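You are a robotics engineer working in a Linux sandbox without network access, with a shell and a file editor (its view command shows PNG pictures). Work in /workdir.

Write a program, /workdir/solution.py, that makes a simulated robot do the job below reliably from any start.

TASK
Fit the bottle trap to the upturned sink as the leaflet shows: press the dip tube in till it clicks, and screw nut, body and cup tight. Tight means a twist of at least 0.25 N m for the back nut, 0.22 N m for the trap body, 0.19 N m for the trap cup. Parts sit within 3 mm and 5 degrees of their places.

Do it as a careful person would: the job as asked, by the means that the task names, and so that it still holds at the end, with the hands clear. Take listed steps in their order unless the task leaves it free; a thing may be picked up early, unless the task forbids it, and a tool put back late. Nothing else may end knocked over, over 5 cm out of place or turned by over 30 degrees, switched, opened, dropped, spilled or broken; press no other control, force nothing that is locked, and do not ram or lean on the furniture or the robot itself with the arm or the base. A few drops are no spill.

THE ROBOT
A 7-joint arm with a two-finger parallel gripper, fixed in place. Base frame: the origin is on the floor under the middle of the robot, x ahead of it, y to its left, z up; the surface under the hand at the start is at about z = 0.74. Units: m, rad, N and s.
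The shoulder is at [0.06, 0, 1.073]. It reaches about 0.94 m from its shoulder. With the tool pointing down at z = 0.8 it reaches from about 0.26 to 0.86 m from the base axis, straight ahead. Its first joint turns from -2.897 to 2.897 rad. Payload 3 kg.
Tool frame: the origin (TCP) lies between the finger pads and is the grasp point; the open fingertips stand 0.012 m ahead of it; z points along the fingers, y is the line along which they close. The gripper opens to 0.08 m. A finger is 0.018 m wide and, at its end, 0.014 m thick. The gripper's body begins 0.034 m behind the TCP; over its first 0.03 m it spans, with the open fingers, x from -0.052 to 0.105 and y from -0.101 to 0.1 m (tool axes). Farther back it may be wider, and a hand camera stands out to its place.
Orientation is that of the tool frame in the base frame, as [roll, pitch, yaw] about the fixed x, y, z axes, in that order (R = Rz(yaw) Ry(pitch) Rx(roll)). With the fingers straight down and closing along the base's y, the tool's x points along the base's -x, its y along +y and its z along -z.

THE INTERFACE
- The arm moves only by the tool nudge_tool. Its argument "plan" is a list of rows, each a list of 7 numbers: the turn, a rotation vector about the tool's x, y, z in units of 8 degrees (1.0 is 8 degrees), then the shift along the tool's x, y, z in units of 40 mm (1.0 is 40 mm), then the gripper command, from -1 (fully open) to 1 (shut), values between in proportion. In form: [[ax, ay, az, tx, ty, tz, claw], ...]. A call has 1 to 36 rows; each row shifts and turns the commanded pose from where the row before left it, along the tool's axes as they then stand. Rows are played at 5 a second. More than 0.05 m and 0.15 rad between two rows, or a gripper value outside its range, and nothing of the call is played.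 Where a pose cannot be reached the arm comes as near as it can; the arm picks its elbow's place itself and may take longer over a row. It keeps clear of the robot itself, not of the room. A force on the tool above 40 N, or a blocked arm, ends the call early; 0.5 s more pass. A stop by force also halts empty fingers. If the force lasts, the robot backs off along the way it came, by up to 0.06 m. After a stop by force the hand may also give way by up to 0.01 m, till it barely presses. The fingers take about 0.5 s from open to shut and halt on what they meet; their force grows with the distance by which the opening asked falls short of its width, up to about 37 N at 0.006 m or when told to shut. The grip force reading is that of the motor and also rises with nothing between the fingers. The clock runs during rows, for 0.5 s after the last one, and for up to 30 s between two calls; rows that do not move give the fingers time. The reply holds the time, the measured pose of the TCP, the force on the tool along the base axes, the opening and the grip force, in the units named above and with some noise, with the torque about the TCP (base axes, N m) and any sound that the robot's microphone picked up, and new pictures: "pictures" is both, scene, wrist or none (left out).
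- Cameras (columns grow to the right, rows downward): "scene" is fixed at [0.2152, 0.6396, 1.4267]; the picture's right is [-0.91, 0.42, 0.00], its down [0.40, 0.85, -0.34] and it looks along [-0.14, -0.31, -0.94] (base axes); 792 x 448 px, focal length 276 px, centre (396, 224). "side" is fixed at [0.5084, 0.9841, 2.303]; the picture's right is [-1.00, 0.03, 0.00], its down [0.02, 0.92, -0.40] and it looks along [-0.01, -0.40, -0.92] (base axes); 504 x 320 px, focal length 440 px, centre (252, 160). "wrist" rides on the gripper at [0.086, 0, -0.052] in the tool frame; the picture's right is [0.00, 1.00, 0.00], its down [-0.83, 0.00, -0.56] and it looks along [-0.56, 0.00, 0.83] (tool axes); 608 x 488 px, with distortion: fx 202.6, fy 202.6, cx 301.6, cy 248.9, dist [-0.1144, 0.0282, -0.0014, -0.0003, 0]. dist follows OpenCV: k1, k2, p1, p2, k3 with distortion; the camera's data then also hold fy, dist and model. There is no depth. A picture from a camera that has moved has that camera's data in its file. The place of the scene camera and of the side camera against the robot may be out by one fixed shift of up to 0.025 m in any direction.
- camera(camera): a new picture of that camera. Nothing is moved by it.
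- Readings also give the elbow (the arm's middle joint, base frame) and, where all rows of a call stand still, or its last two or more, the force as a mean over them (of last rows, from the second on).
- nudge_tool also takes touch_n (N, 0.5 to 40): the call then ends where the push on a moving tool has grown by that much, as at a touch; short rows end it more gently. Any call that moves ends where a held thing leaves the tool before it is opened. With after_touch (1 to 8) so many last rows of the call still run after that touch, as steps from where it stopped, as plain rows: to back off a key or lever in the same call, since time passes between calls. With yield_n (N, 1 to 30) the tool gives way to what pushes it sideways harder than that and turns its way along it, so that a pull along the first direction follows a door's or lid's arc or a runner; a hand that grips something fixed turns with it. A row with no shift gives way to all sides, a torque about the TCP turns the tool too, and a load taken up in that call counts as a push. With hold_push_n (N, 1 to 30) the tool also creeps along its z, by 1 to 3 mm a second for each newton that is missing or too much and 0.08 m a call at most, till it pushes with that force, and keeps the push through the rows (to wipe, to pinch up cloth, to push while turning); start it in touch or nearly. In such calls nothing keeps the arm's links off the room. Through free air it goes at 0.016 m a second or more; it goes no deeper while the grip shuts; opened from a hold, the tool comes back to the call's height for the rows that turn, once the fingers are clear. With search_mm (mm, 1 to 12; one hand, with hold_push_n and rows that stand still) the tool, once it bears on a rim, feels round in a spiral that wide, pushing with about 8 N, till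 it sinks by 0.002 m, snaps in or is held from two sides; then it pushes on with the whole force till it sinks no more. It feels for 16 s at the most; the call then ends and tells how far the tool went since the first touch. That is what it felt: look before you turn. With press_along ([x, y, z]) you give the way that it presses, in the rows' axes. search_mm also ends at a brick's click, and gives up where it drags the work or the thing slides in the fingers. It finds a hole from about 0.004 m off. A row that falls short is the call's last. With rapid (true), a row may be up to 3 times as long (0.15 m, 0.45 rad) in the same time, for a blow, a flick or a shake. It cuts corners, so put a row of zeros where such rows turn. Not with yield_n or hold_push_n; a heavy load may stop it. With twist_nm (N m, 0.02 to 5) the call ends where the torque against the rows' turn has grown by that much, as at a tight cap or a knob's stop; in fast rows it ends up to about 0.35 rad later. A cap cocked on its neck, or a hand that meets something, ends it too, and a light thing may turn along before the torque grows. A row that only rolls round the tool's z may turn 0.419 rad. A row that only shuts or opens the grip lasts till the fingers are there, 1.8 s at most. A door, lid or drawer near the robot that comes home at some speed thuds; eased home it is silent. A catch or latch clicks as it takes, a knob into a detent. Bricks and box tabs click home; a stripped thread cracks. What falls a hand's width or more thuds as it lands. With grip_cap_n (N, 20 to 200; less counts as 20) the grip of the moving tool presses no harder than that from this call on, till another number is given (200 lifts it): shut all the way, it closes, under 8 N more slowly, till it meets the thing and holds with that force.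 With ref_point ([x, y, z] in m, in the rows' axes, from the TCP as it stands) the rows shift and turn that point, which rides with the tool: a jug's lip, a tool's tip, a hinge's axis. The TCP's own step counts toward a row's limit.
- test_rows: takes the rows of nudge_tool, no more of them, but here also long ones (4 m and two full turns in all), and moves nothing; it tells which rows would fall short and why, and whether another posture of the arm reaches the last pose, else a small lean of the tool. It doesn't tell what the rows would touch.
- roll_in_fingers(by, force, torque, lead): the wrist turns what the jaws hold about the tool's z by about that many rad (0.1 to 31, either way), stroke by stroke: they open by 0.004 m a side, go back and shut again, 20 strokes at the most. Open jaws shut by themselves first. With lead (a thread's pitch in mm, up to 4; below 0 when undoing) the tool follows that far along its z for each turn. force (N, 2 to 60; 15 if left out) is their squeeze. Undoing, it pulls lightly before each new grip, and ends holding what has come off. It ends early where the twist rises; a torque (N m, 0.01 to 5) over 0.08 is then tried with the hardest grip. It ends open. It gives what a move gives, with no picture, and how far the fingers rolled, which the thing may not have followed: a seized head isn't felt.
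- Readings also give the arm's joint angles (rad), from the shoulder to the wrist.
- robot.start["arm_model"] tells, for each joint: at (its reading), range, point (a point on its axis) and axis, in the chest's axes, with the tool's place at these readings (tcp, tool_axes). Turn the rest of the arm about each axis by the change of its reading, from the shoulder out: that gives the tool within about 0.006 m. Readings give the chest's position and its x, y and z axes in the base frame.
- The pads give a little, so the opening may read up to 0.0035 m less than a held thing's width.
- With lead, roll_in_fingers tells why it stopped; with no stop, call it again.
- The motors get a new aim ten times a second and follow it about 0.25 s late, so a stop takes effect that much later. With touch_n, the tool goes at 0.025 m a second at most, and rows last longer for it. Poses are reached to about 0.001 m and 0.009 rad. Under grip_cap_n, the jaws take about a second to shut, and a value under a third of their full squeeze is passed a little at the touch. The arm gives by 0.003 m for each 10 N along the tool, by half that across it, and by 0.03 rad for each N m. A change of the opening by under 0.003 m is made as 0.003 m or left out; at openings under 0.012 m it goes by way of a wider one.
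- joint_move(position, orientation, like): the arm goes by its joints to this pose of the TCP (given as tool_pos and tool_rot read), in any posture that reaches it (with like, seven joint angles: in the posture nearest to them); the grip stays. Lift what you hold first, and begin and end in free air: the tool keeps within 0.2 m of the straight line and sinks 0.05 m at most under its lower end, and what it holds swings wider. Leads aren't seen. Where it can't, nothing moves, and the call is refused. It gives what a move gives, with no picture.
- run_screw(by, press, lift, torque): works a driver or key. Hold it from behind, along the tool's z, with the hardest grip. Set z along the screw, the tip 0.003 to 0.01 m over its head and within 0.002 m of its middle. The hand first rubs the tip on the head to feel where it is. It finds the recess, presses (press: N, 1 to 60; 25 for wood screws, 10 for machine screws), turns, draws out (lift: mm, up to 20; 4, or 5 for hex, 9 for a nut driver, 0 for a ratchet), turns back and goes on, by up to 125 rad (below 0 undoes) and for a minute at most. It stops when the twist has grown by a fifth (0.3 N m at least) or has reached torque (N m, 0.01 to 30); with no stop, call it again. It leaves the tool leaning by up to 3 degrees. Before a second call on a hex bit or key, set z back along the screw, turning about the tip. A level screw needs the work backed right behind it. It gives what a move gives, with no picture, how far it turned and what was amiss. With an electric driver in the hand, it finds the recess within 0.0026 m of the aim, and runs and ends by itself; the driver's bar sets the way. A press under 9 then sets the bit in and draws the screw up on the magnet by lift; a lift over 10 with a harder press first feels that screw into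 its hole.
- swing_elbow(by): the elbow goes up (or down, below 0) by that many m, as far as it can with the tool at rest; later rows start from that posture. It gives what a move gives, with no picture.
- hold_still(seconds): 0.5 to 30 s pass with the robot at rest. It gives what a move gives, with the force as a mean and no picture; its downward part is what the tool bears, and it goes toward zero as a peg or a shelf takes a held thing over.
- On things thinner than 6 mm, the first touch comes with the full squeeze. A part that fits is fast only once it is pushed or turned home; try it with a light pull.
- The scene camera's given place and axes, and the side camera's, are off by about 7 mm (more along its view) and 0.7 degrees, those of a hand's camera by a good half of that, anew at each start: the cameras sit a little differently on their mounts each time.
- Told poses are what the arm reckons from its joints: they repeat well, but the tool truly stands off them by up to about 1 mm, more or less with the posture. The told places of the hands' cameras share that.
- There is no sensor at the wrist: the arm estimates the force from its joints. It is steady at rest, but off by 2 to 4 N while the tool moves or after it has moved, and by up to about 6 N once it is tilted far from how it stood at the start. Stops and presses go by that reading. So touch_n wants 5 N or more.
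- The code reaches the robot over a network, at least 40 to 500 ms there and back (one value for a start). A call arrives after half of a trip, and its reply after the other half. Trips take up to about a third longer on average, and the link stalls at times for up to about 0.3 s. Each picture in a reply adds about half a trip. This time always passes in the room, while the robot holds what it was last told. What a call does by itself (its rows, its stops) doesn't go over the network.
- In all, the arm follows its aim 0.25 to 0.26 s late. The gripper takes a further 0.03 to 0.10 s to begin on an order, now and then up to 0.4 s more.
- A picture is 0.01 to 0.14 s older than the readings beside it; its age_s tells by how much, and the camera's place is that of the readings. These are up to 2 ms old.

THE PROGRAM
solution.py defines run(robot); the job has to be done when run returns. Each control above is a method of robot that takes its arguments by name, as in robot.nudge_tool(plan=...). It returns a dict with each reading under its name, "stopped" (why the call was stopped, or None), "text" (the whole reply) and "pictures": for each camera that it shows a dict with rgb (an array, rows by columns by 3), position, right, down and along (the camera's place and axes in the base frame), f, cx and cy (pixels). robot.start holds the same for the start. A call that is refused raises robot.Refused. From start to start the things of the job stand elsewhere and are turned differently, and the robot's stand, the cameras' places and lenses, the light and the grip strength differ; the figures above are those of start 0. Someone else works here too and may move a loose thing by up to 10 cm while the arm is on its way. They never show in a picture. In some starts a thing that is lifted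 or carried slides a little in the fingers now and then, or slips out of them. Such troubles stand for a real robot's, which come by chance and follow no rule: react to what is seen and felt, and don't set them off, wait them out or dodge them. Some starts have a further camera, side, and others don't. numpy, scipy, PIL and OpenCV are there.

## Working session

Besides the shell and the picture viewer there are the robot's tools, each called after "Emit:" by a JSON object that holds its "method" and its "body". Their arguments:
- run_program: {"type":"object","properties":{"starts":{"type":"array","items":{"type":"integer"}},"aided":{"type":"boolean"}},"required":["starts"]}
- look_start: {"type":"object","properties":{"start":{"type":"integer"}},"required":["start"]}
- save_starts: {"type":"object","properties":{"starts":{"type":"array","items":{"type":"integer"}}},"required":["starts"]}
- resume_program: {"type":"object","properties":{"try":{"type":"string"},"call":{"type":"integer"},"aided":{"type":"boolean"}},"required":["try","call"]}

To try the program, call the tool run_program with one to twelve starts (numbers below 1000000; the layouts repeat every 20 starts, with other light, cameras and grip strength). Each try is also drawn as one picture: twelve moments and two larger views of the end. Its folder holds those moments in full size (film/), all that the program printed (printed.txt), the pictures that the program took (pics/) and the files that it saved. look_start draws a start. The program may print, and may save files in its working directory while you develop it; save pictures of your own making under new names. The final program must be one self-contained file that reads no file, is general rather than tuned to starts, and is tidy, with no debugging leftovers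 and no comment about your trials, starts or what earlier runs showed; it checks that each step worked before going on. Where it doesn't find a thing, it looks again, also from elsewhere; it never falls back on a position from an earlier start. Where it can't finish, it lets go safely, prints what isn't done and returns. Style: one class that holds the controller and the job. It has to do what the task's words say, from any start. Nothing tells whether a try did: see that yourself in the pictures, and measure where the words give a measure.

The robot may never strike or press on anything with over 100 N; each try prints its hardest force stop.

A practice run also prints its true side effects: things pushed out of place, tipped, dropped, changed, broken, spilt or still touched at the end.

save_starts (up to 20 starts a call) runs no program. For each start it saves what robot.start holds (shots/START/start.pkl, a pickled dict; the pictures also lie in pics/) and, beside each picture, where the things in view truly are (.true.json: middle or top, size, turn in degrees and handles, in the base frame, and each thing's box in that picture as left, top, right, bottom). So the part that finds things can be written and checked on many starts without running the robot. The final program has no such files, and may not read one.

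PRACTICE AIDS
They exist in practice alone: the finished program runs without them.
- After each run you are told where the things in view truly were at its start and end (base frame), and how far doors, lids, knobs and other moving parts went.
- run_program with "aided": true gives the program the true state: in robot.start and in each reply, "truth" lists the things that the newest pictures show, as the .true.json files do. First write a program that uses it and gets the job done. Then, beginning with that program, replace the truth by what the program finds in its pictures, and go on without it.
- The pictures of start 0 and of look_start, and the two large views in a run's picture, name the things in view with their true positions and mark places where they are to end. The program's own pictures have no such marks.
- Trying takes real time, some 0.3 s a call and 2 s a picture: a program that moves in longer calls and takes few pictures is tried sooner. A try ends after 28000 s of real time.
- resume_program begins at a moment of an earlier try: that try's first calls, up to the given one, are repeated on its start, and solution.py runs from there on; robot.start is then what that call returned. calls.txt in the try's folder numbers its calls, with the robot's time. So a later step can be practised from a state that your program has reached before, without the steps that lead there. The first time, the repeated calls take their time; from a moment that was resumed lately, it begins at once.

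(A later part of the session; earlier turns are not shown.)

View /workdir/runs/058_start93/film.png

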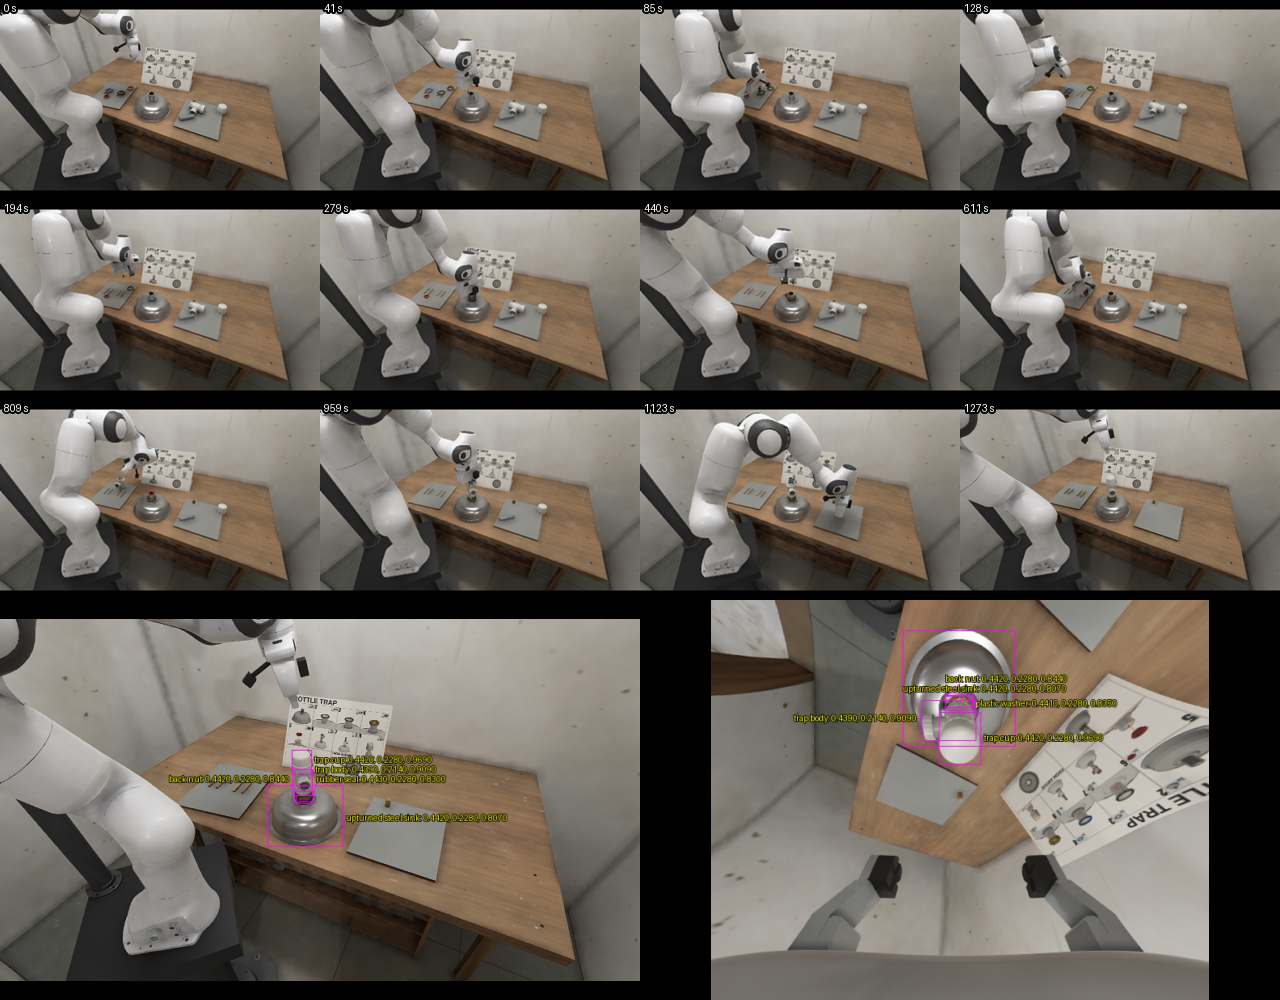

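View /workdir/runs/058_start94/film.png

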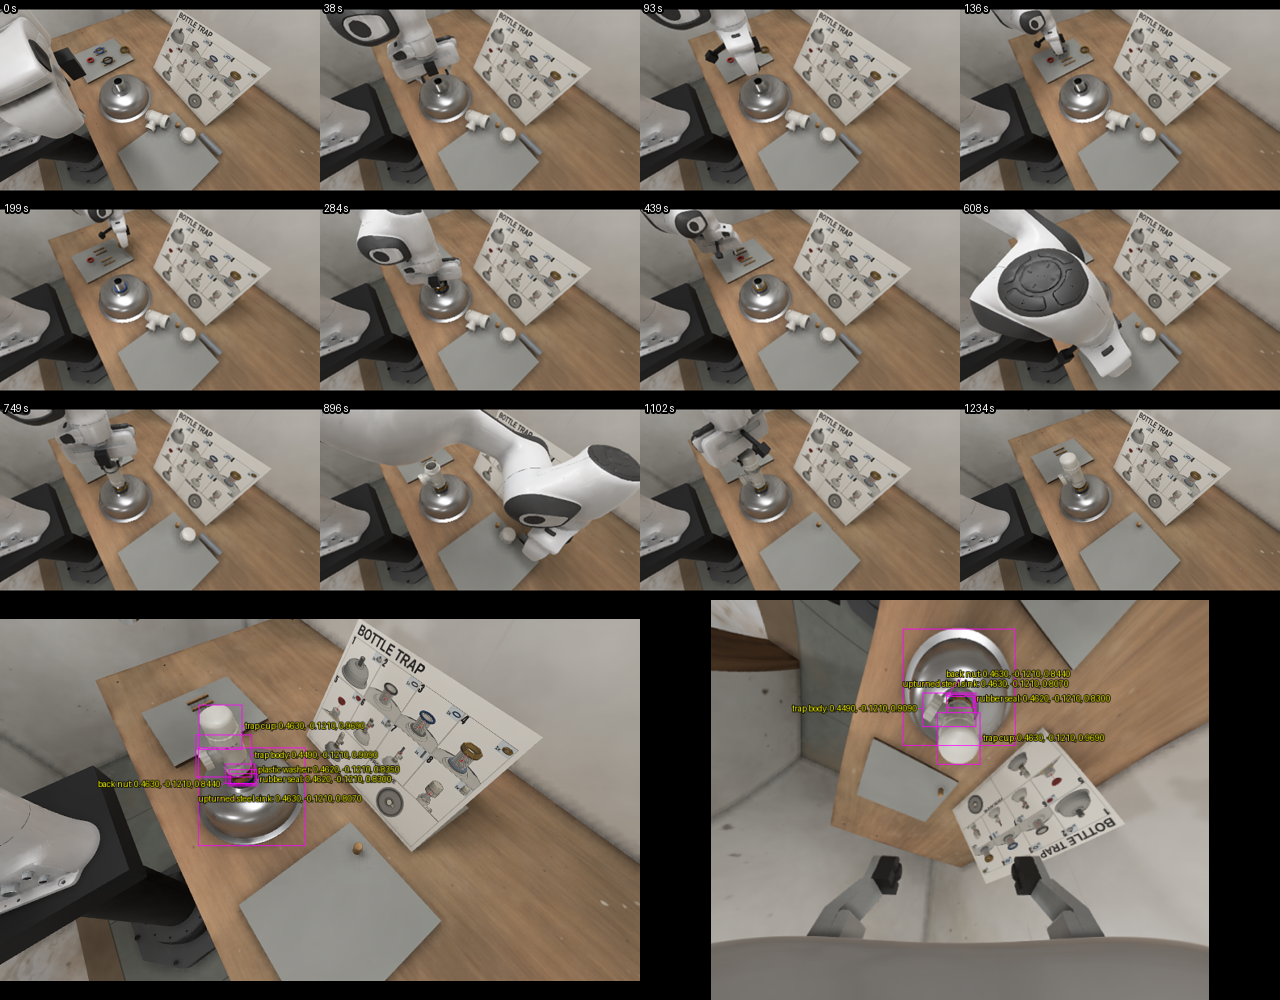

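```bash
cd /workdir && ls runs/058_start93 && head -c 1500 runs/058_start93/calls.txt && echo ... && cat dev/tq.py && grep -n -i -E "click|twist|thud|crack" runs/058_start93/calls.txt | cut -c1-260 | head -40
```

```text
calls.txt
film
film.png
pics
printed.txt
solution.py
1 2.1 s joint_move
2 3.2 s nudge_tool
3 6.3 s joint_move
4 8.2 s nudge_tool
5 11.5 s joint_move
6 12.6 s nudge_tool
7 15.1 s joint_move
8 16.2 s nudge_tool
9 21.3 s joint_move
10 22.4 s nudge_tool
11 25.0 s joint_move
12 26.1 s nudge_tool
13 28.9 s joint_move
14 30.0 s nudge_tool
15 35.0 s joint_move
16 36.1 s nudge_tool
17 39.7 s joint_move
18 40.8 s nudge_tool
19 43.1 s joint_move
20 44.2 s nudge_tool
21 47.2 s joint_move
22 48.3 s nudge_tool
23 51.7 s joint_move
24 52.8 s nudge_tool
25 56.1 s joint_move
26 57.2 s nudge_tool
27 60.6 s joint_move
28 61.7 s nudge_tool
29 73.0 s joint_move
30 74.2 s nudge_tool
31 77.8 s joint_move
32 78.9 s nudge_tool
33 81.7 s nudge_tool
34 83.6 s joint_move
35 84.7 s nudge_tool
36 88.1 s nudge_tool
37 90.0 s nudge_tool
38 91.3 s nudge_tool
39 93.4 s nudge_tool
40 94.5 s nudge_tool
41 98.3 s joint_move
42 99.5 s joint_move
43 100.6 s nudge_tool
44 102.5 s nudge_tool
45 103.7 s nudge_tool
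46 105.3 s nudge_tool
47 107.6 s nudge_tool
48 108.7 s nudge_tool
49 109.8 s nudge_tool
50 111.7 s nudge_tool
51 114.0 s joint_move
52 115.1 s nudge_tool
53 119.0 s joint_move
54 120.1 s nudge_tool
55 123.6 s joint_move
56 124.7 s nudge_tool
57 128.3 s joint_move
58 129.5 s nudge_tool
59 132.3 s nudge_tool
60 133.9 s joint_move
61 135.0 s nudge_tool
62 138.4 s nudge_tool
63 140.3 s nudge_tool
64 142.3 s nudge_tool
65 144.4 s nudge_tool
66 145.5 s nudge_tool
67 148.8 s joint_move
68 150.0 s joint_move
69 151.2 s nudge_tool
70 153.2 s nudge_tool
71 154.3 s nudg...
import sys,re,glob
for d in sorted(glob.glob(f'runs/{sys.argv[1]}_*')):
    L=open(d+'/log.txt').read().split('\n'); out=[];cur=None
    for l in L:
        if '> tighten' in l: cur=[l.split()[-1],[]]
        elif '< tighten' in l: out.append(f'{cur[0]} {max(cur[1]):.2f} n{len(cur[1])}'+('' if 'True' in l else ' F')); cur=None
        elif cur and ' tz ' in l: cur[1].append(float(re.search(r' tz (\S+)',l).group(1)))
    lows=[l.split()[4] for l in L if '< lower' in l]
    many={k:lows.count(k) for k in set(lows) if lows.count(k)>3}
    odd=[re.sub(r'\s+',' ',l)[:110] for l in L if re.search(r'Traceback|locate_sink|> comb|resists|> drag|passed its limit|thud|crack|blocked|leant|< (pick|hover|set_on|screw|put_down|measure_chamfer|press|comb|locate) = RAISED',l)]
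    print(d[5:],', '.join(out),'snap' if any('snap' in l or 'click' in l for l in L) else 'NO SNAP',many or '','refused',sum('REFUSED' in l for l in L),'puts',sum('> put_down' in l for l in L),[l.split('= ')[1].split()[0] for l in L if 'chamfer view' in l])
    for o in odd: print('      ',o)
```

```bash
cd /workdir && cat src/80_job.py src/90_run.py
```

```text
    # ------------------------------------------------------------------ the job

    def axis(self, height=0.0):
        """The point of the stack's axis at a height (mm) over the table."""
        return self.things['sink'][:3, 3] * [1, 1, 0] + (TABLE + height * MM) * Z

    def near_axis(self, name):
        return name in self.things and np.linalg.norm((self.centre(name) - self.axis())[:2]) < 0.04

    def track_stack(self, views):
        """Follows the sink, by the body on it where it is out of view; returns whether it was about where expected."""
        found = self.held != 'tube' and self.track_sink(views)
        if not found and 'body' in self.done:
            old, hiders = self.things['body'], self.others('body', 'leaflet', *BOARDS)
            T = self.fit('body', old, views, SWIVELLING, hiders, (3, 2, 1.5, 1, 1))
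            found = self.score('body', T, views, hiders, 0.1) > SURE['body']
            if found and np.linalg.norm((T - old)[:3, 3]) > 3 * MM:
                self.shift_sink(shifted(self.things['sink'], (T - old)[:3, 3]))
        if not found:
            self.locate_sink()
        return found

    def seen_on_stack(self, name):
        """Looks for a part on the stack and records its pose; returns whether it is there."""
        rim, _, home = HEIGHTS[name]
        target = home + min(2 * self.shapes[name].centre[2] / MM, 70)
        views = self.look_at(self.axis(target), 0.17, lean=0.2)
        if not self.track_stack(views):
            views = self.look_at(self.axis(target), 0.17, lean=0.2)
        yaws = {'nut': np.arange(4) * 15, 'body': np.arange(24) * 15}.get(name, [0])
        leans = {'seal': (12, 30, 48), 'washer': (12, 30, 48), 'nut': (15,), 'gasket': (12, 25)}.get(name, ())
        leans = [(X, 0)] + [(heading(k * np.pi / 6), lean * DEG) for lean in leans for k in range(12)]
        guesses = [pose(self.axis(height) + 21 * MM * (1 - np.cos(lean)) * np.cross(hinge, Z),
                        turn(hinge * lean) @ turn(Z * yaw * DEG))
                   for yaw in yaws for hinge, lean in leans for height in np.arange(home, min(rim, home + 50) + 6, 8)
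                   if lean < 20 * DEG or height > rim - 16]
        shifts = np.concatenate([level_grid(4 * MM, 2 * MM) + lift * MM * Z for lift in np.arange(-4, 4, 1.5)])
        hiders = self.others(name, 'leaflet', *BOARDS)
        poses = [self.fit(name, T, views, [3 * MM] * 3 + [0.1] * 3, hiders, (2, 1.5, 1, 1))
                 for T in self.sweep(name, views, guesses, shifts, hiders)[:5]]
        poses += [self.fit(name, pose(T[:3, 3], axes(Z, T[:3, 0])), views, (MM, MM, 2 * MM, 0.001, 0.001, 0.05), hiders,
                           (1.5, 1, 1)) for T in poses[:2]]
        merit, T = max(((self.merit(name, T, views, 0.15) + 0.03 * (tilt_of(T) < DEG), T) for T in poses),
                       key=lambda item: item[0])
        if merit > SURE[name]:
            self.things[name] = T
        return merit > SURE[name]

    def off_axis(self, name):
        """How far the middle of a part's own axis lies beside the stack's."""
        return (place(self.things[name], self.shapes[name].centre * Z) - self.axis()) * (X + Y)

    def inspect(self, name):
        """Whether a part is seen at home; one that is neither fast nor on its way there counts as loose again."""
        seen = self.seen_on_stack(name)
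        bottom, tilt = (self.things[name][2, 3] - TABLE) / MM, tilt_of(self.things[name]) / DEG
        started = seen and all(np.less((np.linalg.norm(self.off_axis(name)) / MM, tilt, bottom), STARTED[name]))
        if name in self.stacked:
            self.stacked.remove(name)
        if started or name in self.fast:
            self.stacked.append(name)
        return started and tilt < 11 and bottom < HEIGHTS[name][2] + 3.5

    def fitting_turn(self, name):
        """The turn about the axis at which the held part is best set on the stack."""
        options, unload = [], np.linalg.inv(self.load)
        for yaw in np.arange(18) * 20 * DEG:
            T = pose(self.axis(max(HEIGHTS[name][1], 112)), turn(Z * yaw)) @ unload
            room = self.room(T, self.span + 11 * MM)
            posture = self.posture(T) if room > -4 * MM else None
            if posture is not None:
                wanted = -2.4 if name in THREADED else 0
                options.append((self.strain(posture) + 0.2 * abs(posture[6] - wanted) - 50 * min(room, 0.01), yaw))
        if not options:
            raise RuntimeError(f'the {name} cannot be brought to the sink as it is held')
        return turn(Z * min(options)[1])

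    def hover(self, name):
        """Brings the held part just over the stack, true to its axis; returns its turn about that axis."""
        height, R = HEIGHTS[name][0], None
        for attempt in range(6):
            if R is None:
                R = self.fitting_turn(name)
                self.travel(*(pose(self.axis(level), R) @ np.linalg.inv(self.load)
                              for level in (height + 30, max(HEIGHTS[name][1], 112))))
            else:
                self.move(pose(self.axis(height + 9), R) @ np.linalg.inv(self.load), 8 * MM)
            view = self.picture()
            self.check_load(view)
            if not self.track_stack([view]):
                R = None
            elif np.linalg.norm(self.things[name][:3, 3] - self.axis(height + 9)) < 2 * MM + 0.5 * MM * attempt:
                return R
        raise RuntimeError(f'the {name} does not come to rest over the sink')

    def lower(self, height):
        """Lets the held part down till it touches or its bottom is at a height (mm); returns the height reached."""
        def level():
            return ((self.tool @ self.load)[2, 3] - TABLE) / MM

        self.rise((height - level()) * MM, MM, touch_n=6)
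        return level()

    def set_on(self, name):
        """Sets the held part on the stack, feeling round for the way where it lands on a rim."""
        rim, entered, _ = HEIGHTS[name]
        through = rim - 8 if name == 'washer' else min(entered + 10, (rim + entered) / 2)
        R, unload, height = self.hover(name), np.linalg.inv(self.load), rim
        for aside in PROBES * (1.4 if name == 'tube' else 1):
            self.move(pose(self.axis(height + (6 if name == 'seal' else 3)) + aside, R) @ unload, 3 * MM)
            height = self.lower(entered - 0.5 * (name in LAID_ON) - 3 * (name in THREADED))
            if name in LAID_ON or height < through:
                break
            self.rise(3.5 * MM)
        else:
            if name == 'tube':
                self.chamfers[0] = min(self.chamfers[0], 1) - 0.6
            self.rise((rim + 15 - height) * MM, 5 * MM)
            raise RuntimeError(f'the {name} does not find its way')
        self.stacked.append(name)
        if name in THREADED and self.tool[2, 2] < -np.cos(2 * DEG):
            self.held = None
            return
        self.rise(0.7 * MM)
        self.release()
        self.withdraw()

    def stand_over(self, height, opening, facing):
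        """Brings the tool upright over the stack, its fingertips at a height (mm), true to the axis."""
        self.grip(opening)
        for _ in range(3):
            self.travel(pose(self.axis(height + 12), self.downward(facing)))
            if self.track_stack([self.picture()]):
                break
        self.move(pose(self.axis(height + 12), self.downward(facing)))

    def square_to(self, way):
        """The bearing for the camera, away from the robot, at which the fingers close along a given way."""
        outward = bearing(self.axis())
        return outward + (bearing(way) - outward) % np.pi - np.pi / 2

    def comb(self, name):
        """Strokes a ring that hangs on the tail down with the fingertips, first nudging its high side off the rim."""
        rim, high = HEIGHTS[name][0], -heading(bearing(self.things[name][:3, 2]))
        facing = self.square_to(high)
        if tilt_of(self.things[name]) > 20 * DEG:
            self.stand_over(rim + 24, 0, facing)
            for height, way, pace in ((rim + 36, -12, 10), (rim + 14, -12, 2), (rim + 14, 7, 1.5), (rim + 30, 7, 8)):
                self.move(pose(self.axis(height) + way * MM * high, self.downward(facing)), pace * MM, touch_n=7)
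        self.stand_over(rim + 18, 47 * MM, facing)
        self.rise(self.axis(HEIGHTS[name][2] + 20)[2] - self.tool[2, 3], 1.5 * MM, touch_n=7)
        self.rise(self.axis(160)[2] - self.tool[2, 3], 8 * MM)
        return self.inspect(name)

    def press(self, name, opening):
        """Presses a part with the fingertips, harder and harder till it clicks; returns its bottom's height (mm)."""
        length = 2 * self.shapes[name].centre[2]
        self.stand_over((place(self.things[name], length * Z)[2] - TABLE) / MM + 10, opening, bearing(self.axis()))
        self.rise(-20 * MM, MM, touch_n=6)
        self.sounds = ''
        for force in (5, 9, 13, 18, 23, 27, 30, 30):
            self.push(force)
            bottom = (self.tool[2, 3] - 12 * MM - length - TABLE) / MM
            if self.clicked() if name == 'tube' else force > 20 and bottom < HEIGHTS[name][2] + 1.5:
                break
        self.push(*range(force - 8, 4, -8), 2)
        self.rise(0.03, 8 * MM)
        return bottom

    def clicked(self):
        return 'snap' in self.sounds or 'click' in self.sounds

    def seat_gasket(self):
        """Nudges the gasket into the middle of the bore and presses it in; returns whether it is home."""
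        rim, _, home = HEIGHTS['gasket']
        for _ in range(3):
            if np.linalg.norm(self.off_axis('gasket')) < 1.1 * MM and tilt_of(self.things['gasket']) < 6 * DEG:
                break
            self.stand_over(rim + 22, 64 * MM, self.square_to(self.off_axis('gasket')))
            self.rise(-20.5 * MM, MM, touch_n=6)
            self.grip(38 * MM)
            self.grip(56 * MM)
            self.rise(0.03, 8 * MM)
            self.inspect('gasket')
        return 'gasket' in self.stacked and abs(self.press('gasket', 24 * MM) - home) < 1.5 and self.inspect('gasket')

    def resists_pull(self):
        """Tries the tube with a light pull."""
        self.grip(44 * MM)
        fast = not self.move(pose(self.axis(HEIGHTS['tube'][2] + 94), self.aim[:3, :3]), 1.5 * MM, touch_n=8)
        if fast:
            self.grip(0)
            fast = self.rise(8 * MM, 0.5 * MM, touch_n=6)
            self.grip(44 * MM)
        self.rise(0.03, 8 * MM)
        return fast

    def seat_tube(self):
        """Presses the tube in; returns whether it is fast. One that goes down but does not hold is the wrong way up."""
        home = HEIGHTS['tube'][2]
        if self.press('tube', 12 * MM) < home + 3.5 and (self.clicked() or self.resists_pull()):
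            self.things['tube'] = pose(self.axis(home))
            return True
        self.fast.discard('tube')
        if self.inspect('tube'):
            self.stacked.remove('tube')
            self.chamfers = [-np.inf, 0]
        return False

    def regrip(self, name):
        """Takes a threaded part anew from above, with the wrist wound back."""
        width, _, (low,) = GRIPS[name]
        if self.load is None:
            top = (self.things[name][2, 3] - TABLE + 2 * self.shapes[name].centre[2]) / MM
            self.stand_over(max(top, 134) + 10, (width + 18) * MM, bearing(self.axis()) + 2.6)
        else:
            self.things[name] = self.tool @ self.load
            self.grip((width + 18) * MM)
        T, angle = self.things[name], -2.6 - self.joints[6]
        if name == 'nut':
            angle += (bearing(T[:3, :3].T @ self.tool[:3, 1]) - angle + np.pi / 6) % (np.pi / 3) - np.pi / 6
        self.roll(angle, 0.4)
        bottom = max((T[2, 3] - TABLE) / MM, HEIGHTS[name][2])
        over_collar = 1.2 * (name == 'body')
        goal = pose(self.axis(bottom + low + 12 + over_collar), axes(-Z, self.aim[:3, 0]))
        if self.move(goal, 3 * MM, **{'touch_n': 8} if self.load is None else {}):
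            raise RuntimeError(f'the fingers met the {name}')
        self.grip(0)
        if abs(self.reading['opening'] / MM - width) > 2.5:
            raise RuntimeError(f'the fingers do not sit well on the {name}')
        self.load = np.linalg.inv(self.tool) @ T

    def tighten(self, name):
        """Turns on in small steps, pressing the sink down; returns whether the twist is well over what is asked."""
        twists, tight = [0.2], False
        while not tight and len(twists) < 40 and (len(twists) < 8 or np.mean(twists[-6:]) > 0.13):
            if self.joints[6] > 1.9:
                self.push(2)
                self.regrip(name)
            self.play([(Z * (0.015 if twists[-1] > 0.25 else 0.03), np.zeros(3))] + [STILL] * 3, hold_push_n=16)
            twists.append(self.reading['ft_torque'][2])
            tight = twists[-1] > 0.7 or min(twists[-2:]) > 0.52 or len(twists) > 12 and min(twists[-12:]) > 0.36
        self.push(2)
        return tight

    def screw(self, name):
        """Screws a part down stroke by stroke; returns whether it came tight."""
        tight, heights = False, []
        while not tight and len(heights) < 14:
            if heights or self.load is None or self.joints[6] > 0:
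                self.regrip(name)
            if not heights:
                self.push(4, 8)
            stopped = self.roll(min(STROKE, 1.75 - self.joints[6]), 0.128, 2, hold_push_n=14, twist_nm=0.38)
            if not stopped:
                self.push(2)
            heights.append(((self.tool @ self.load)[2, 3] - TABLE) / MM)
            stuck = len(heights) > 3 and heights[-4] - heights[-1] < 1.2
            if heights[-1] < HEIGHTS[name][2] + 2.5 and (stopped or stuck):
                tight = self.tighten(name)
            elif stuck:
                break
            elif stopped:
                self.roll(-0.8, 0.128)
        self.things[name], self.load = self.tool @ self.load, None
        self.grip((GRIPS[name][0] + 18) * MM)
        self.rise(0.04, 8 * MM)
        return tight

    def attempt(self, name):
        """Takes a part on from wherever it is; returns whether it is then fitted."""
        at_home = (name in self.stacked or self.near_axis(name)) and self.inspect(name)
        if name not in self.stacked:
            self.fetch(name)
            self.set_on(name)
            at_home = name in ('seal', 'washer', 'gasket') and self.inspect(name)
        if name not in self.stacked:
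            return False
        if name in ('seal', 'washer'):
            return at_home or self.comb(name)
        if name not in THREADED:
            return self.seat_gasket() if name == 'gasket' else self.seat_tube()
        was_fast = name in self.fast
        if not self.screw(name):
            return False
        self.fast.add(name)
        return self.inspect(name) or was_fast

    def install(self, name):
        """Fits one part, trying again where something goes wrong; after a knock or a vain search all is found anew."""
        searches, lost = 0, False
        for _ in range(10):
            setbacks = searches + self.knocks
            try:
                if lost:
                    self.locate_sink()
                    self.spot_parts()
                    lost = False
                if self.attempt(name):
                    return
            except self.troubles as trouble:
                print(f'{name}: {trouble}')
                searches += isinstance(trouble, LookupError)
                self.let_go()
            lost = lost or searches + self.knocks > setbacks
            if searches > 2 or self.knocks > 3:
                break
        raise RuntimeError(f'the {name} could not be fitted')

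    def let_go(self):
        """Puts down what the hand holds, opens it and lifts it clear."""
        if self.held and self.reading['opening'] > self.opening + 2 * MM:
            try:
                self.put_down()
            except self.troubles as trouble:
                print(f'putting down: {trouble}')
        if self.held:
            T = self.tool @ self.load
            self.things[self.held] = self.resting(self.held, T[:3, :3], place(T, self.shapes[self.held].centre))
            self.chamfers = [None, None]
        self.held = self.load = None
        try:
            self.grip(max(self.reading['opening'], self.span) + 14 * MM)
            self.rise(0.04, 8 * MM)
        except self.troubles as trouble:
            print(f'letting go: {trouble}')

    def run(self):
        try:
            self.survey()
            for name in PARTS:
                self.install(name)
                self.done.append(name)
                print(f'{name}: fitted')
            self.rise(0.06)
        except Exception as trouble:
            print(f'Stopped: {trouble}. Not done: {", ".join(name for name in PARTS if name not in self.done)}.')
            self.let_go()


def run(robot):
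    TrapFitter(robot).run()
```

```bash
cd /workdir && cat src/70_handling.py
```

```text
    # ------------------------------------------------------------------ picking and putting down

    @staticmethod
    def grasp(yaw, slant, height):
        """A tool pose in a part's frame: closing along `yaw`, slanted from the part's axis, at a height on it."""
        return pose(height * Z, turn(heading(yaw) * slant) @ axes(-Z, heading(yaw + np.pi / 2)))

    def grasps(self, name, T, kind):
        """Grasps of a kind on a part at pose T, as (cost, grasp, width, skew), the cheapest first.

        'fitting' and 'righting' grasps take the part by its top end, 'across' by its side, 'upturned' by its bottom.
        A skewed grasp turns the part about the vertical as the fingers close.
        """
        width, _, lows = GRIPS[name]
        level = bearing(np.cross(Z, T[2, :3]))
        yaws = np.arange(6) * np.pi / 3 if name == 'nut' and kind != 'upturned' else level + np.arange(90) * 4 * DEG
        if kind in SIDE_SLANTS:
            spots = ACROSS.get(name, [(self.shapes[name].centre[2] / MM, width)])
            choices = [(0.25 * i + abs(angle - SIDE_SLANTS[kind][0]) / 40 + abs(skew) / 12, slant, height, across, skew)
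                       for i, (height, across) in enumerate(spots) for angle in SIDE_SLANTS[kind]
                       for slant in (angle, -angle) for skew in (SKEWS if name == 'tube' else (0,))]
        else:
            slants = FITTING_SLANTS.get(name, RING_SLANTS) if kind == 'fitting' else RIGHTING_SLANTS
            choices = [(i + min(abs(abs(slant) - abs(slants[0])) / 12, 2.5), slant,
                        low + 12 * np.cos(slant * DEG) + 9 * abs(np.sin(slant * DEG)), width, 0)
                       for i, low in enumerate(lows) for slant in slants]
        found = []
        for cost, slant, height, width, skew in choices:
            backs = (0,) if abs(slant) < 32 else SETBACKS.get(name, (0, 1.5))
            for yaw in yaws:
                G = self.grasp(yaw, slant * DEG, height * MM) @ pose(SEAL_WALL * Y * (name == 'seal'))
                rise = T[2, :3] @ G[:3, :3]
                if rise[2] < -np.cos(52 * DEG) and self.within_reach(self.swivelled(T, G, skew * DEG) @ G):
                    askew = 3 * abs(rise[1]) * (len(backs) > 1)
                    found += [(cost + 0.012 * back ** 2 + askew, G @ pose(-back * MM * Z), width * MM, skew * DEG)
                              for back in backs]
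        return sorted(found, key=lambda item: item[0])

    @staticmethod
    def swivelled(T, G, angle):
        """A part's pose T, turned about the vertical through a grasp on it."""
        R, pivot = turn(Z * angle), place(T, G[2, 3] * Z)
        return pose(pivot - R @ pivot, R) @ T

    def crowding(self, name, T, width, opening):
        """A cost for how close the hand comes to things on its way into a grasp; infinite if it would touch."""
        cost = 0
        for back, gape in ((0, opening), (0, width), (12 * MM, opening), (24 * MM, opening), (APPROACH, opening)):
            points, need = hand_skin(round(gape, 4))
            names = self.others(self.held, name if gape == width else None)
            gaps = self.gap(place(T, points - back * Z), names, 0.012) - need
            if gaps.min() < -0.4 * MM:
                return np.inf
            cost += (np.maximum(1 - gaps / (6 * MM), 0) ** 2).sum() / 12
        return cost

    def retrial(self, T):
        """A cost for a tool pose that is like ones tried before."""
        return sum(np.linalg.norm((T - old)[:3, 3]) < 15 * MM and np.trace(T[:3, :3].T @ old[:3, :3]) > 2.9
                   for old in self.tried) * 1.5

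    def plan_grasp(self, name, kind):
        """The best grasp of a kind on a part where it is, or None."""
        T, best, least = self.things[name], None, np.inf
        for cost, G, width, skew in self.grasps(name, T, kind):
            if cost > least - 0.15:
                break
            turned = self.swivelled(T, G, skew)
            tool, span = turned @ G, width / np.cos(skew) + 18 * MM * abs(np.tan(skew))
            cost += self.retrial(tool) + (0 if kind == 'fitting' else self.rest_turn(name, G)[1] / (8 * MM))
            if cost > least - 0.15:
                continue
            crowding, opening = min((self.crowding(name, tool, width, opening), opening)
                                    for opening in np.minimum([span + 16 * MM, span + 9 * MM], 0.08))
            if cost + crowding > least - 0.15 or crowding == np.inf:
                continue
            if skew and self.gap(place(turned, self.shapes[name].skin), self.others(name), 0).min() < -2.5 * MM:
                continue
            total = cost + crowding + self.effort(tool @ pose(-APPROACH * Z), tool)
            if total < least:
                best, least = SimpleNamespace(cost=total, grasp=G, width=width, opening=opening, skew=skew), total
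        return best

    def pick(self, name, plan):
        """Takes a part by a planned grasp, lifts it clear and sees that it is in the hand."""
        G = plan.grasp
        self.tried.append(self.swivelled(self.things[name], G, plan.skew) @ G)
        self.span = plan.width
        self.grip(plan.opening)
        self.travel(self.tried[-1] @ pose(-APPROACH * Z), self.tried[-1])
        views, hiders = [self.picture()], self.others(name, *BOARDS)
        T = self.fit(name, self.things[name], views, (1.5 * MM, 1.5 * MM, 0.1 * MM, 0.002, 0.002, 0.005), hiders)
        if (self.merit(name, T, views, 0.15) < 0.8 * SURE[name]
                or np.linalg.norm((T - self.things[name])[:3, 3]) > 5 * MM):
            raise RuntimeError(f'the {name} is not where it was')
        self.things[name], T = T, self.swivelled(T, G, plan.skew)
        goal = T @ G
        if self.move(goal @ pose(-4 * MM * Z), 3 * MM, touch_n=8) or self.move(goal, MM, touch_n=8):
            if local(self.tool, goal[:3, 3])[2] > 2 * MM:
                self.withdraw()
                raise RuntimeError(f'the fingers met something beside the {name}')
            self.withdraw(0.8 * MM)
        if name == 'gasket':
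            self.squeeze()
        else:
            self.grip(GRIPS[name][1] * MM)
        least = (0.25 if name == 'gasket' else 1) * plan.width - 5 * MM
        if not least < self.reading['opening'] < plan.width + 3 * MM + 0.01 * abs(plan.skew):
            self.grip(plan.opening)
            self.withdraw()
            raise RuntimeError(f'the fingers missed the {name}')
        if name == 'gasket':
            spin = pose(R=turn(Z * (bearing(G[:3, 1]) - np.pi / 2)))
            T, G = T @ spin, spin.T @ G
        self.held, self.load = name, np.linalg.inv(G)
        self.load[[0, 2], 3] = (np.linalg.inv(self.tool) @ T)[[0, 2], 3]
        if not self.near_axis(name):
            self.rise(0.04, 8 * MM)
        elif self.rise(max(self.axis(HEIGHTS[name][0] + 20)[2] - T[2, 3], 0.02), MM, touch_n=6):
            self.release()
            self.withdraw()
            self.fast.add(name)
            raise RuntimeError(f'the {name} is fast on the sink')
        self.check_load(self.picture())
        self.draw_in()

    def draw_in(self):
        """Brings the held part in from the edge of the reach, low over the table and as far as the way is free."""
        step, goal, postures = -0.02 * heading(bearing(self.aim[:3, 3])), self.aim, self.joints[None]
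        while np.linalg.norm(goal[:2, 3]) > 0.68:
            postures = self.solve(shifted(goal, step), postures)
            if (not len(postures) or self.arm_room(postures) < 0.02
                    or self.room(shifted(goal, step), self.opening, load=self.load) < 0.015):
                break
            goal = shifted(goal, step)
        if goal is not self.aim:
            self.move(goal)

    def release(self):
        self.things[self.held] = self.tool @ self.load
        self.held = self.load = None
        self.grip(self.span + 11 * MM)

    def free_spots(self):
        """Places on the boards, the roomy and near ones first."""
        spots = np.concatenate([place(self.things[board], level_grid(75 * MM, 25 * MM) + (BOARD - TABLE) * Z)
                                for board in BOARDS])
        room = np.minimum(self.gap(spots + 0.02 * Z, self.others(self.held, *BOARDS), floor=-1), 0.11)
        cost = (-room + 0.4 * np.maximum(np.abs(np.linalg.norm(spots[:, :2], axis=1) - 0.58) - 0.08, 0)
                + 0.08 * np.linalg.norm(spots - self.tool[:3, 3], axis=1) - 0.3 * self.safety(spots))
        return spots[np.argsort(cost)]

    def rest_turn(self, name, G):
        """How a part in a grasp is turned to be put down, and how far over the board the hand must then let it go.

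        It is stood up, or left to tip upright; where the hand would be in the way of that, it is laid on its side.
        """
        slant = np.arccos(np.clip(-G[2, 2], -1, 1)) / DEG
        if name != 'tube' and slant > 145:
            least, most = 180, 180
        elif name in RINGS:
            least, most = max(slant - 60, 0), 98 if slant > 95 else 46
        else:
            least = 90 if name == 'tube' or slant > 72 else 0
            most = least + 20 * (name == 'cup')
        side = unit(np.cross(Z, X if name == 'body' else G[:3, 1]))
        side *= np.copysign(1, -side @ G[:3, 2])
        options = []
        for tilt in np.arange(least, most + 1, 4) * DEG:
            R = axes(np.cos(tilt) * Z + np.sin(tilt) * side, np.cos(tilt) * side - np.sin(tilt) * Z).T
            lowest = (place(G, PALM) @ R[2]).min() - (self.shapes[name].skin[::3] @ R[2]).min()
            options.append((R, max(4 * MM - lowest, 0)))
        return min(options, key=lambda item: item[1])

    def plan_rest(self):
        """The tool pose that sets the held part on a free spot, and how far over it the hand must let go."""
        name, unload, best, least = self.held, np.linalg.inv(self.load), None, np.inf
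        R, drop = self.rest_turn(name, unload)
        long, hand = name in ('body', 'tube') and abs(R[2, 2]) < 0.1, R @ unload[:3, :3]
        ahead = X if long else hand[:, 2] if abs(hand[2, 2]) < 0.95 else -hand[:, 0]
        for (rank, spot), yaw in product(enumerate(self.free_spots()[:70]), np.arange(-5, 7) * np.pi / 6):
            cost = 0.1 * rank + (0.8 if long else 0.1) * abs(yaw)
            if cost > least - 0.3:
                continue
            T = shifted(self.resting(name, turn(Z * (bearing(spot) + yaw - bearing(ahead))) @ R, spot), drop * Z)
            if self.gap(place(T, self.shapes[name].skin[::3]) + 6 * MM * Z, self.others(name), 0.01).min() < 5 * MM:
                continue
            tool = T @ unload
            cost += self.retrial(tool) + self.crowding(name, shifted(tool, 4 * MM * Z), self.span, self.span + 0.014)
            if cost < least - 0.3:
                cost += self.effort(shifted(tool, 0.03 * Z), tool, tool @ pose(-APPROACH * Z))
                best, least = (tool, cost) if cost < least else (best, least)
        if best is None:
            raise RuntimeError(f'there is no room to put the {name} down')
        return best, drop

    def put_down(self):
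        """Sets the held part on a free spot and draws the hand back."""
        goal, drop = self.plan_rest()
        part = goal @ self.load
        self.tried.append(goal)
        self.travel(shifted(goal, 0.03 * Z), goal, goal @ pose(-APPROACH * Z))
        self.check_load(self.picture(), strict=False)
        goal = part @ np.linalg.inv(self.load)
        self.move(shifted(goal, 0.025 * Z))
        if not self.move(shifted(goal, 5 * MM * Z), 3 * MM, touch_n=7) and not drop:
            self.rise(-9 * MM, MM, touch_n=6)
        self.rise(MM)
        self.tried.pop()
        name = self.held
        self.release()
        if drop:
            self.things[name] = self.resting(name, self.things[name][:3, :3], self.centre(name))
        self.withdraw()

    def strokes(self, name):
        """The shifts by which a part can be slid, the best first: toward room, safety and where it has not been."""
        skin, found = place(self.things[name], self.shapes[name].skin[::3]), []
        in_the_way = self.others(name) if skin[:, 2].min() < BOARD - 3 * MM else self.others(name, *BOARDS)
        for length, k in product((70, 35) if name in RINGS else (35,), range(24)):
            stroke = length * MM * heading(k * np.pi / 12)
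            gaps = self.gap(np.linspace(skin + stroke / 4, skin + stroke, 4), in_the_way, 0.06, -1).clip(max=0.06)
            if gaps.min() > -2.5 * MM:
                end = self.centre(name) + stroke
                novelty = np.linalg.norm(end - self.dead_ends, axis=1).clip(max=0.06).sum()
                found.append((gaps[-1].mean() + 0.5 * (self.safety(end) + novelty), stroke))
        return [stroke for _, stroke in sorted(found, key=lambda item: -item[0])]

    def plan_drag(self, name):
        """The opening and the pose at which the hand is let down on a part, and the stroke that it then makes.

        It works with the shut fingertips or, where the palm needs to be to one side, with one finger of the open hand.
        """
        heights = place(self.things[name], self.shapes[name].skin)[:, 2]
        for stroke in self.strokes(name)[:10]:
            best, least = None, np.inf
            for dip, lean, finger, k in product((14, 6), DRAG_LEANS, (0, -1, 1), range(24)):
                opening = 0.08 * abs(finger)
                tips = self.centre(name) + unit(stroke) * (3 + 5 * abs(finger) if name in RINGS else -6) * MM
                tips[2] = max(heights.min() + (1.5 + 9 * abs(np.sin(lean))) * MM, heights.max() - dip * MM)
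                R = self.downward(bearing(tips) + k * np.pi / 12, lean) @ turn(X * finger * 4 * DEG)
                low = pose(tips, R) @ pose(-12 * MM * Z - finger * 47 * MM * Y)
                cost = 4 * abs(lean) + abs(finger) - dip / 8 if self.within_reach(low) else np.inf
                for share in (0, 1, 0.5):
                    if cost < least:
                        cost += self.crowding(name, shifted(low, stroke * share), opening, opening) / 3
                if cost < least:
                    cost += self.retrial(low) + self.effort(low, shifted(low, stroke), shifted(low, 0.05 * Z))
                    best, least = ((opening, low, stroke), cost) if cost < least else (best, least)
            if best:
                return best
        raise RuntimeError(f'the {name} cannot be reached where it lies')

    def drag(self, name):
        """Draws a part that no grasp reaches into the open, with a fingertip in its bore or on its back."""
        self.dead_ends.append(self.centre(name))
        opening, low, stroke = self.plan_drag(name)
        self.tried.append(low)
        self.grip(opening)
        self.travel(shifted(low, 0.04 * Z), low, shifted(low, stroke))
        if self.move(low, MM, touch_n=5):
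            self.move(shifted(self.aim, stroke), 2 * MM, hold_push_n=4, press_along=(-self.aim[2, :3]).tolist())
        else:
            self.move(shifted(self.aim, stroke), 2 * MM, touch_n=12)
        self.things[name] = shifted(self.things[name], 0.7 * (self.tool - low)[:3, 3] * (X + Y))
        self.rise(0.05, 8 * MM)

    def chamfer(self, view):
        """Near 1 if the held tube's bottom end shows chamfered against the wood, near 0 if it shows square."""
        hand = SimpleNamespace(**{**vars(view), 'tool': np.linalg.inv(self.load)})
        corner = np.round(self.project(hand, 3 * MM * Z)).astype(int) - 48
        patch = cv2.getRectSubPix(view.warmth, (97, 97), tuple(corner + 48.0)).ravel()
        v, u = np.mgrid[-48:49, -48:49].reshape(2, -1) / 48

        def silhouette(cut, blur, change):
            rings = np.array([(r + change[2]) * heading(k * 5 * DEG) + z * Z
                              for r, z in ((12.6 - cut, 0), (12.6, 2), (12.6, 50)) for k in range(72)])
            fine = (self.project(hand, rings * MM) + change[:2] - corner + 0.5) * 8 - 0.5
            hull = cv2.convexHull(np.round(fine * 16).astype(np.int32))
            mask = cv2.fillConvexPoly(np.zeros((776, 776), np.uint8), hull, 255, shift=4) / 255.0
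            return cv2.GaussianBlur(cv2.resize(mask, (97, 97), interpolation=cv2.INTER_AREA), (0, 0), blur).ravel()

        def misfit(cut, blur):
            change = np.zeros(3)
            for _ in range(5):
                shape = silhouette(cut, blur, change)
                slopes = [silhouette(cut, blur, change + step) - silhouette(cut, blur, change - step)
                          for step in np.eye(3) / 2]
                rows = np.column_stack([shape, *slopes, np.ones_like(u), u, v, shape * u, shape * v])[rim]
                weights = np.linalg.lstsq(rows, patch[rim], rcond=None)[0]
                change += np.clip(weights[1:4] / weights[0], -1.5, 1.5)
            return patch[rim] - rows @ weights

        rim = np.abs(silhouette(0.5, 4, np.zeros(3)) - 0.5) < 0.44
        square, chamfered = min(([misfit(0, blur), misfit(1, blur)] for blur in (0.7, 1.0, 1.4, 2.0, 2.8)), key=np.var)
        return square @ (square - chamfered) / np.sum((square - chamfered) ** 2)

    def measure_chamfer(self):
        """Holds the tube's bottom end over bare wood, well within the table, and measures its chamfer."""
        end, eye = self.load[:3, 3], self.mount[:3, 3]
        level = axes(eye - end, self.load[:3, 2]).T
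        spots = self.bare_wood[self.gap(self.bare_wood, self.others('tube'), 0.06, -1) > 0.05]
        cost = 0.15 * np.linalg.norm(spots - self.tool[:3, 3], axis=1) - self.safety(spots)
        for spot in spots[np.argsort(cost)][:400:10]:
            poses = [pose(spot + 0.1 * Z - R @ end, R) for R in turn(Z * np.arange(12)[:, None] * np.pi / 6) @ level]
            cost, T = min(((np.linalg.norm(turn_of(T[:3, :3].T @ self.tool[:3, :3])) + self.effort(T), T) for T in poses
                           if self.room(T, self.opening, load=self.load) > 0.025),
                          key=lambda item: item[0], default=(np.inf, None))
            if cost < np.inf:
                self.travel(T)
                view = self.picture()
                self.check_load(view)
                return self.chamfer(view)
        raise RuntimeError('there is no bare wood to see the tube against')

    def flip_tube(self):
        """Takes the tube's other end for its bottom."""
        self.things['tube'] = self.things['tube'] @ TUBE_FLIP
        self.chamfers.reverse()
        if self.held:
            self.load = self.load @ TUBE_FLIP

    def tube_is_right(self):
        """Whether the held tube's free end is the chamfered one; in doubt, the two ends are compared."""
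        if self.chamfers[0] is None:
            self.chamfers[0] = self.measure_chamfer()
        return self.chamfers[0] > (0.85 if self.chamfers[1] is None else self.chamfers[1])

    def fetch(self, name):
        """Ends with a part in the hand as it is to be fitted, standing it up or turning it round on the way."""
        for _ in range(5):
            if not (self.near_axis(name) and self.seen_on_stack(name)):
                self.locate(name)
            plan = self.plan_grasp(name, 'fitting')
            if name == 'tube' and self.chamfers == [None, None]:
                self.flip_tube()
                other = self.plan_grasp(name, 'fitting')
                if other and (not plan or other.cost < plan.cost):
                    plan = other
                else:
                    self.flip_tube()
            if plan:
                self.pick(name, plan)
                if name != 'tube' or self.tube_is_right():
                    return
                self.flip_tube()
            else:
                kinds = ('across',) if name == 'tube' else ('righting', 'across', 'upturned')
                plan = next(filter(None, (self.plan_grasp(name, kind) for kind in kinds)), None)
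                if not plan:
                    self.drag(name)
                    continue
                self.pick(name, plan)
            self.put_down()
        raise RuntimeError(f'the {name} does not come to lie well')
```

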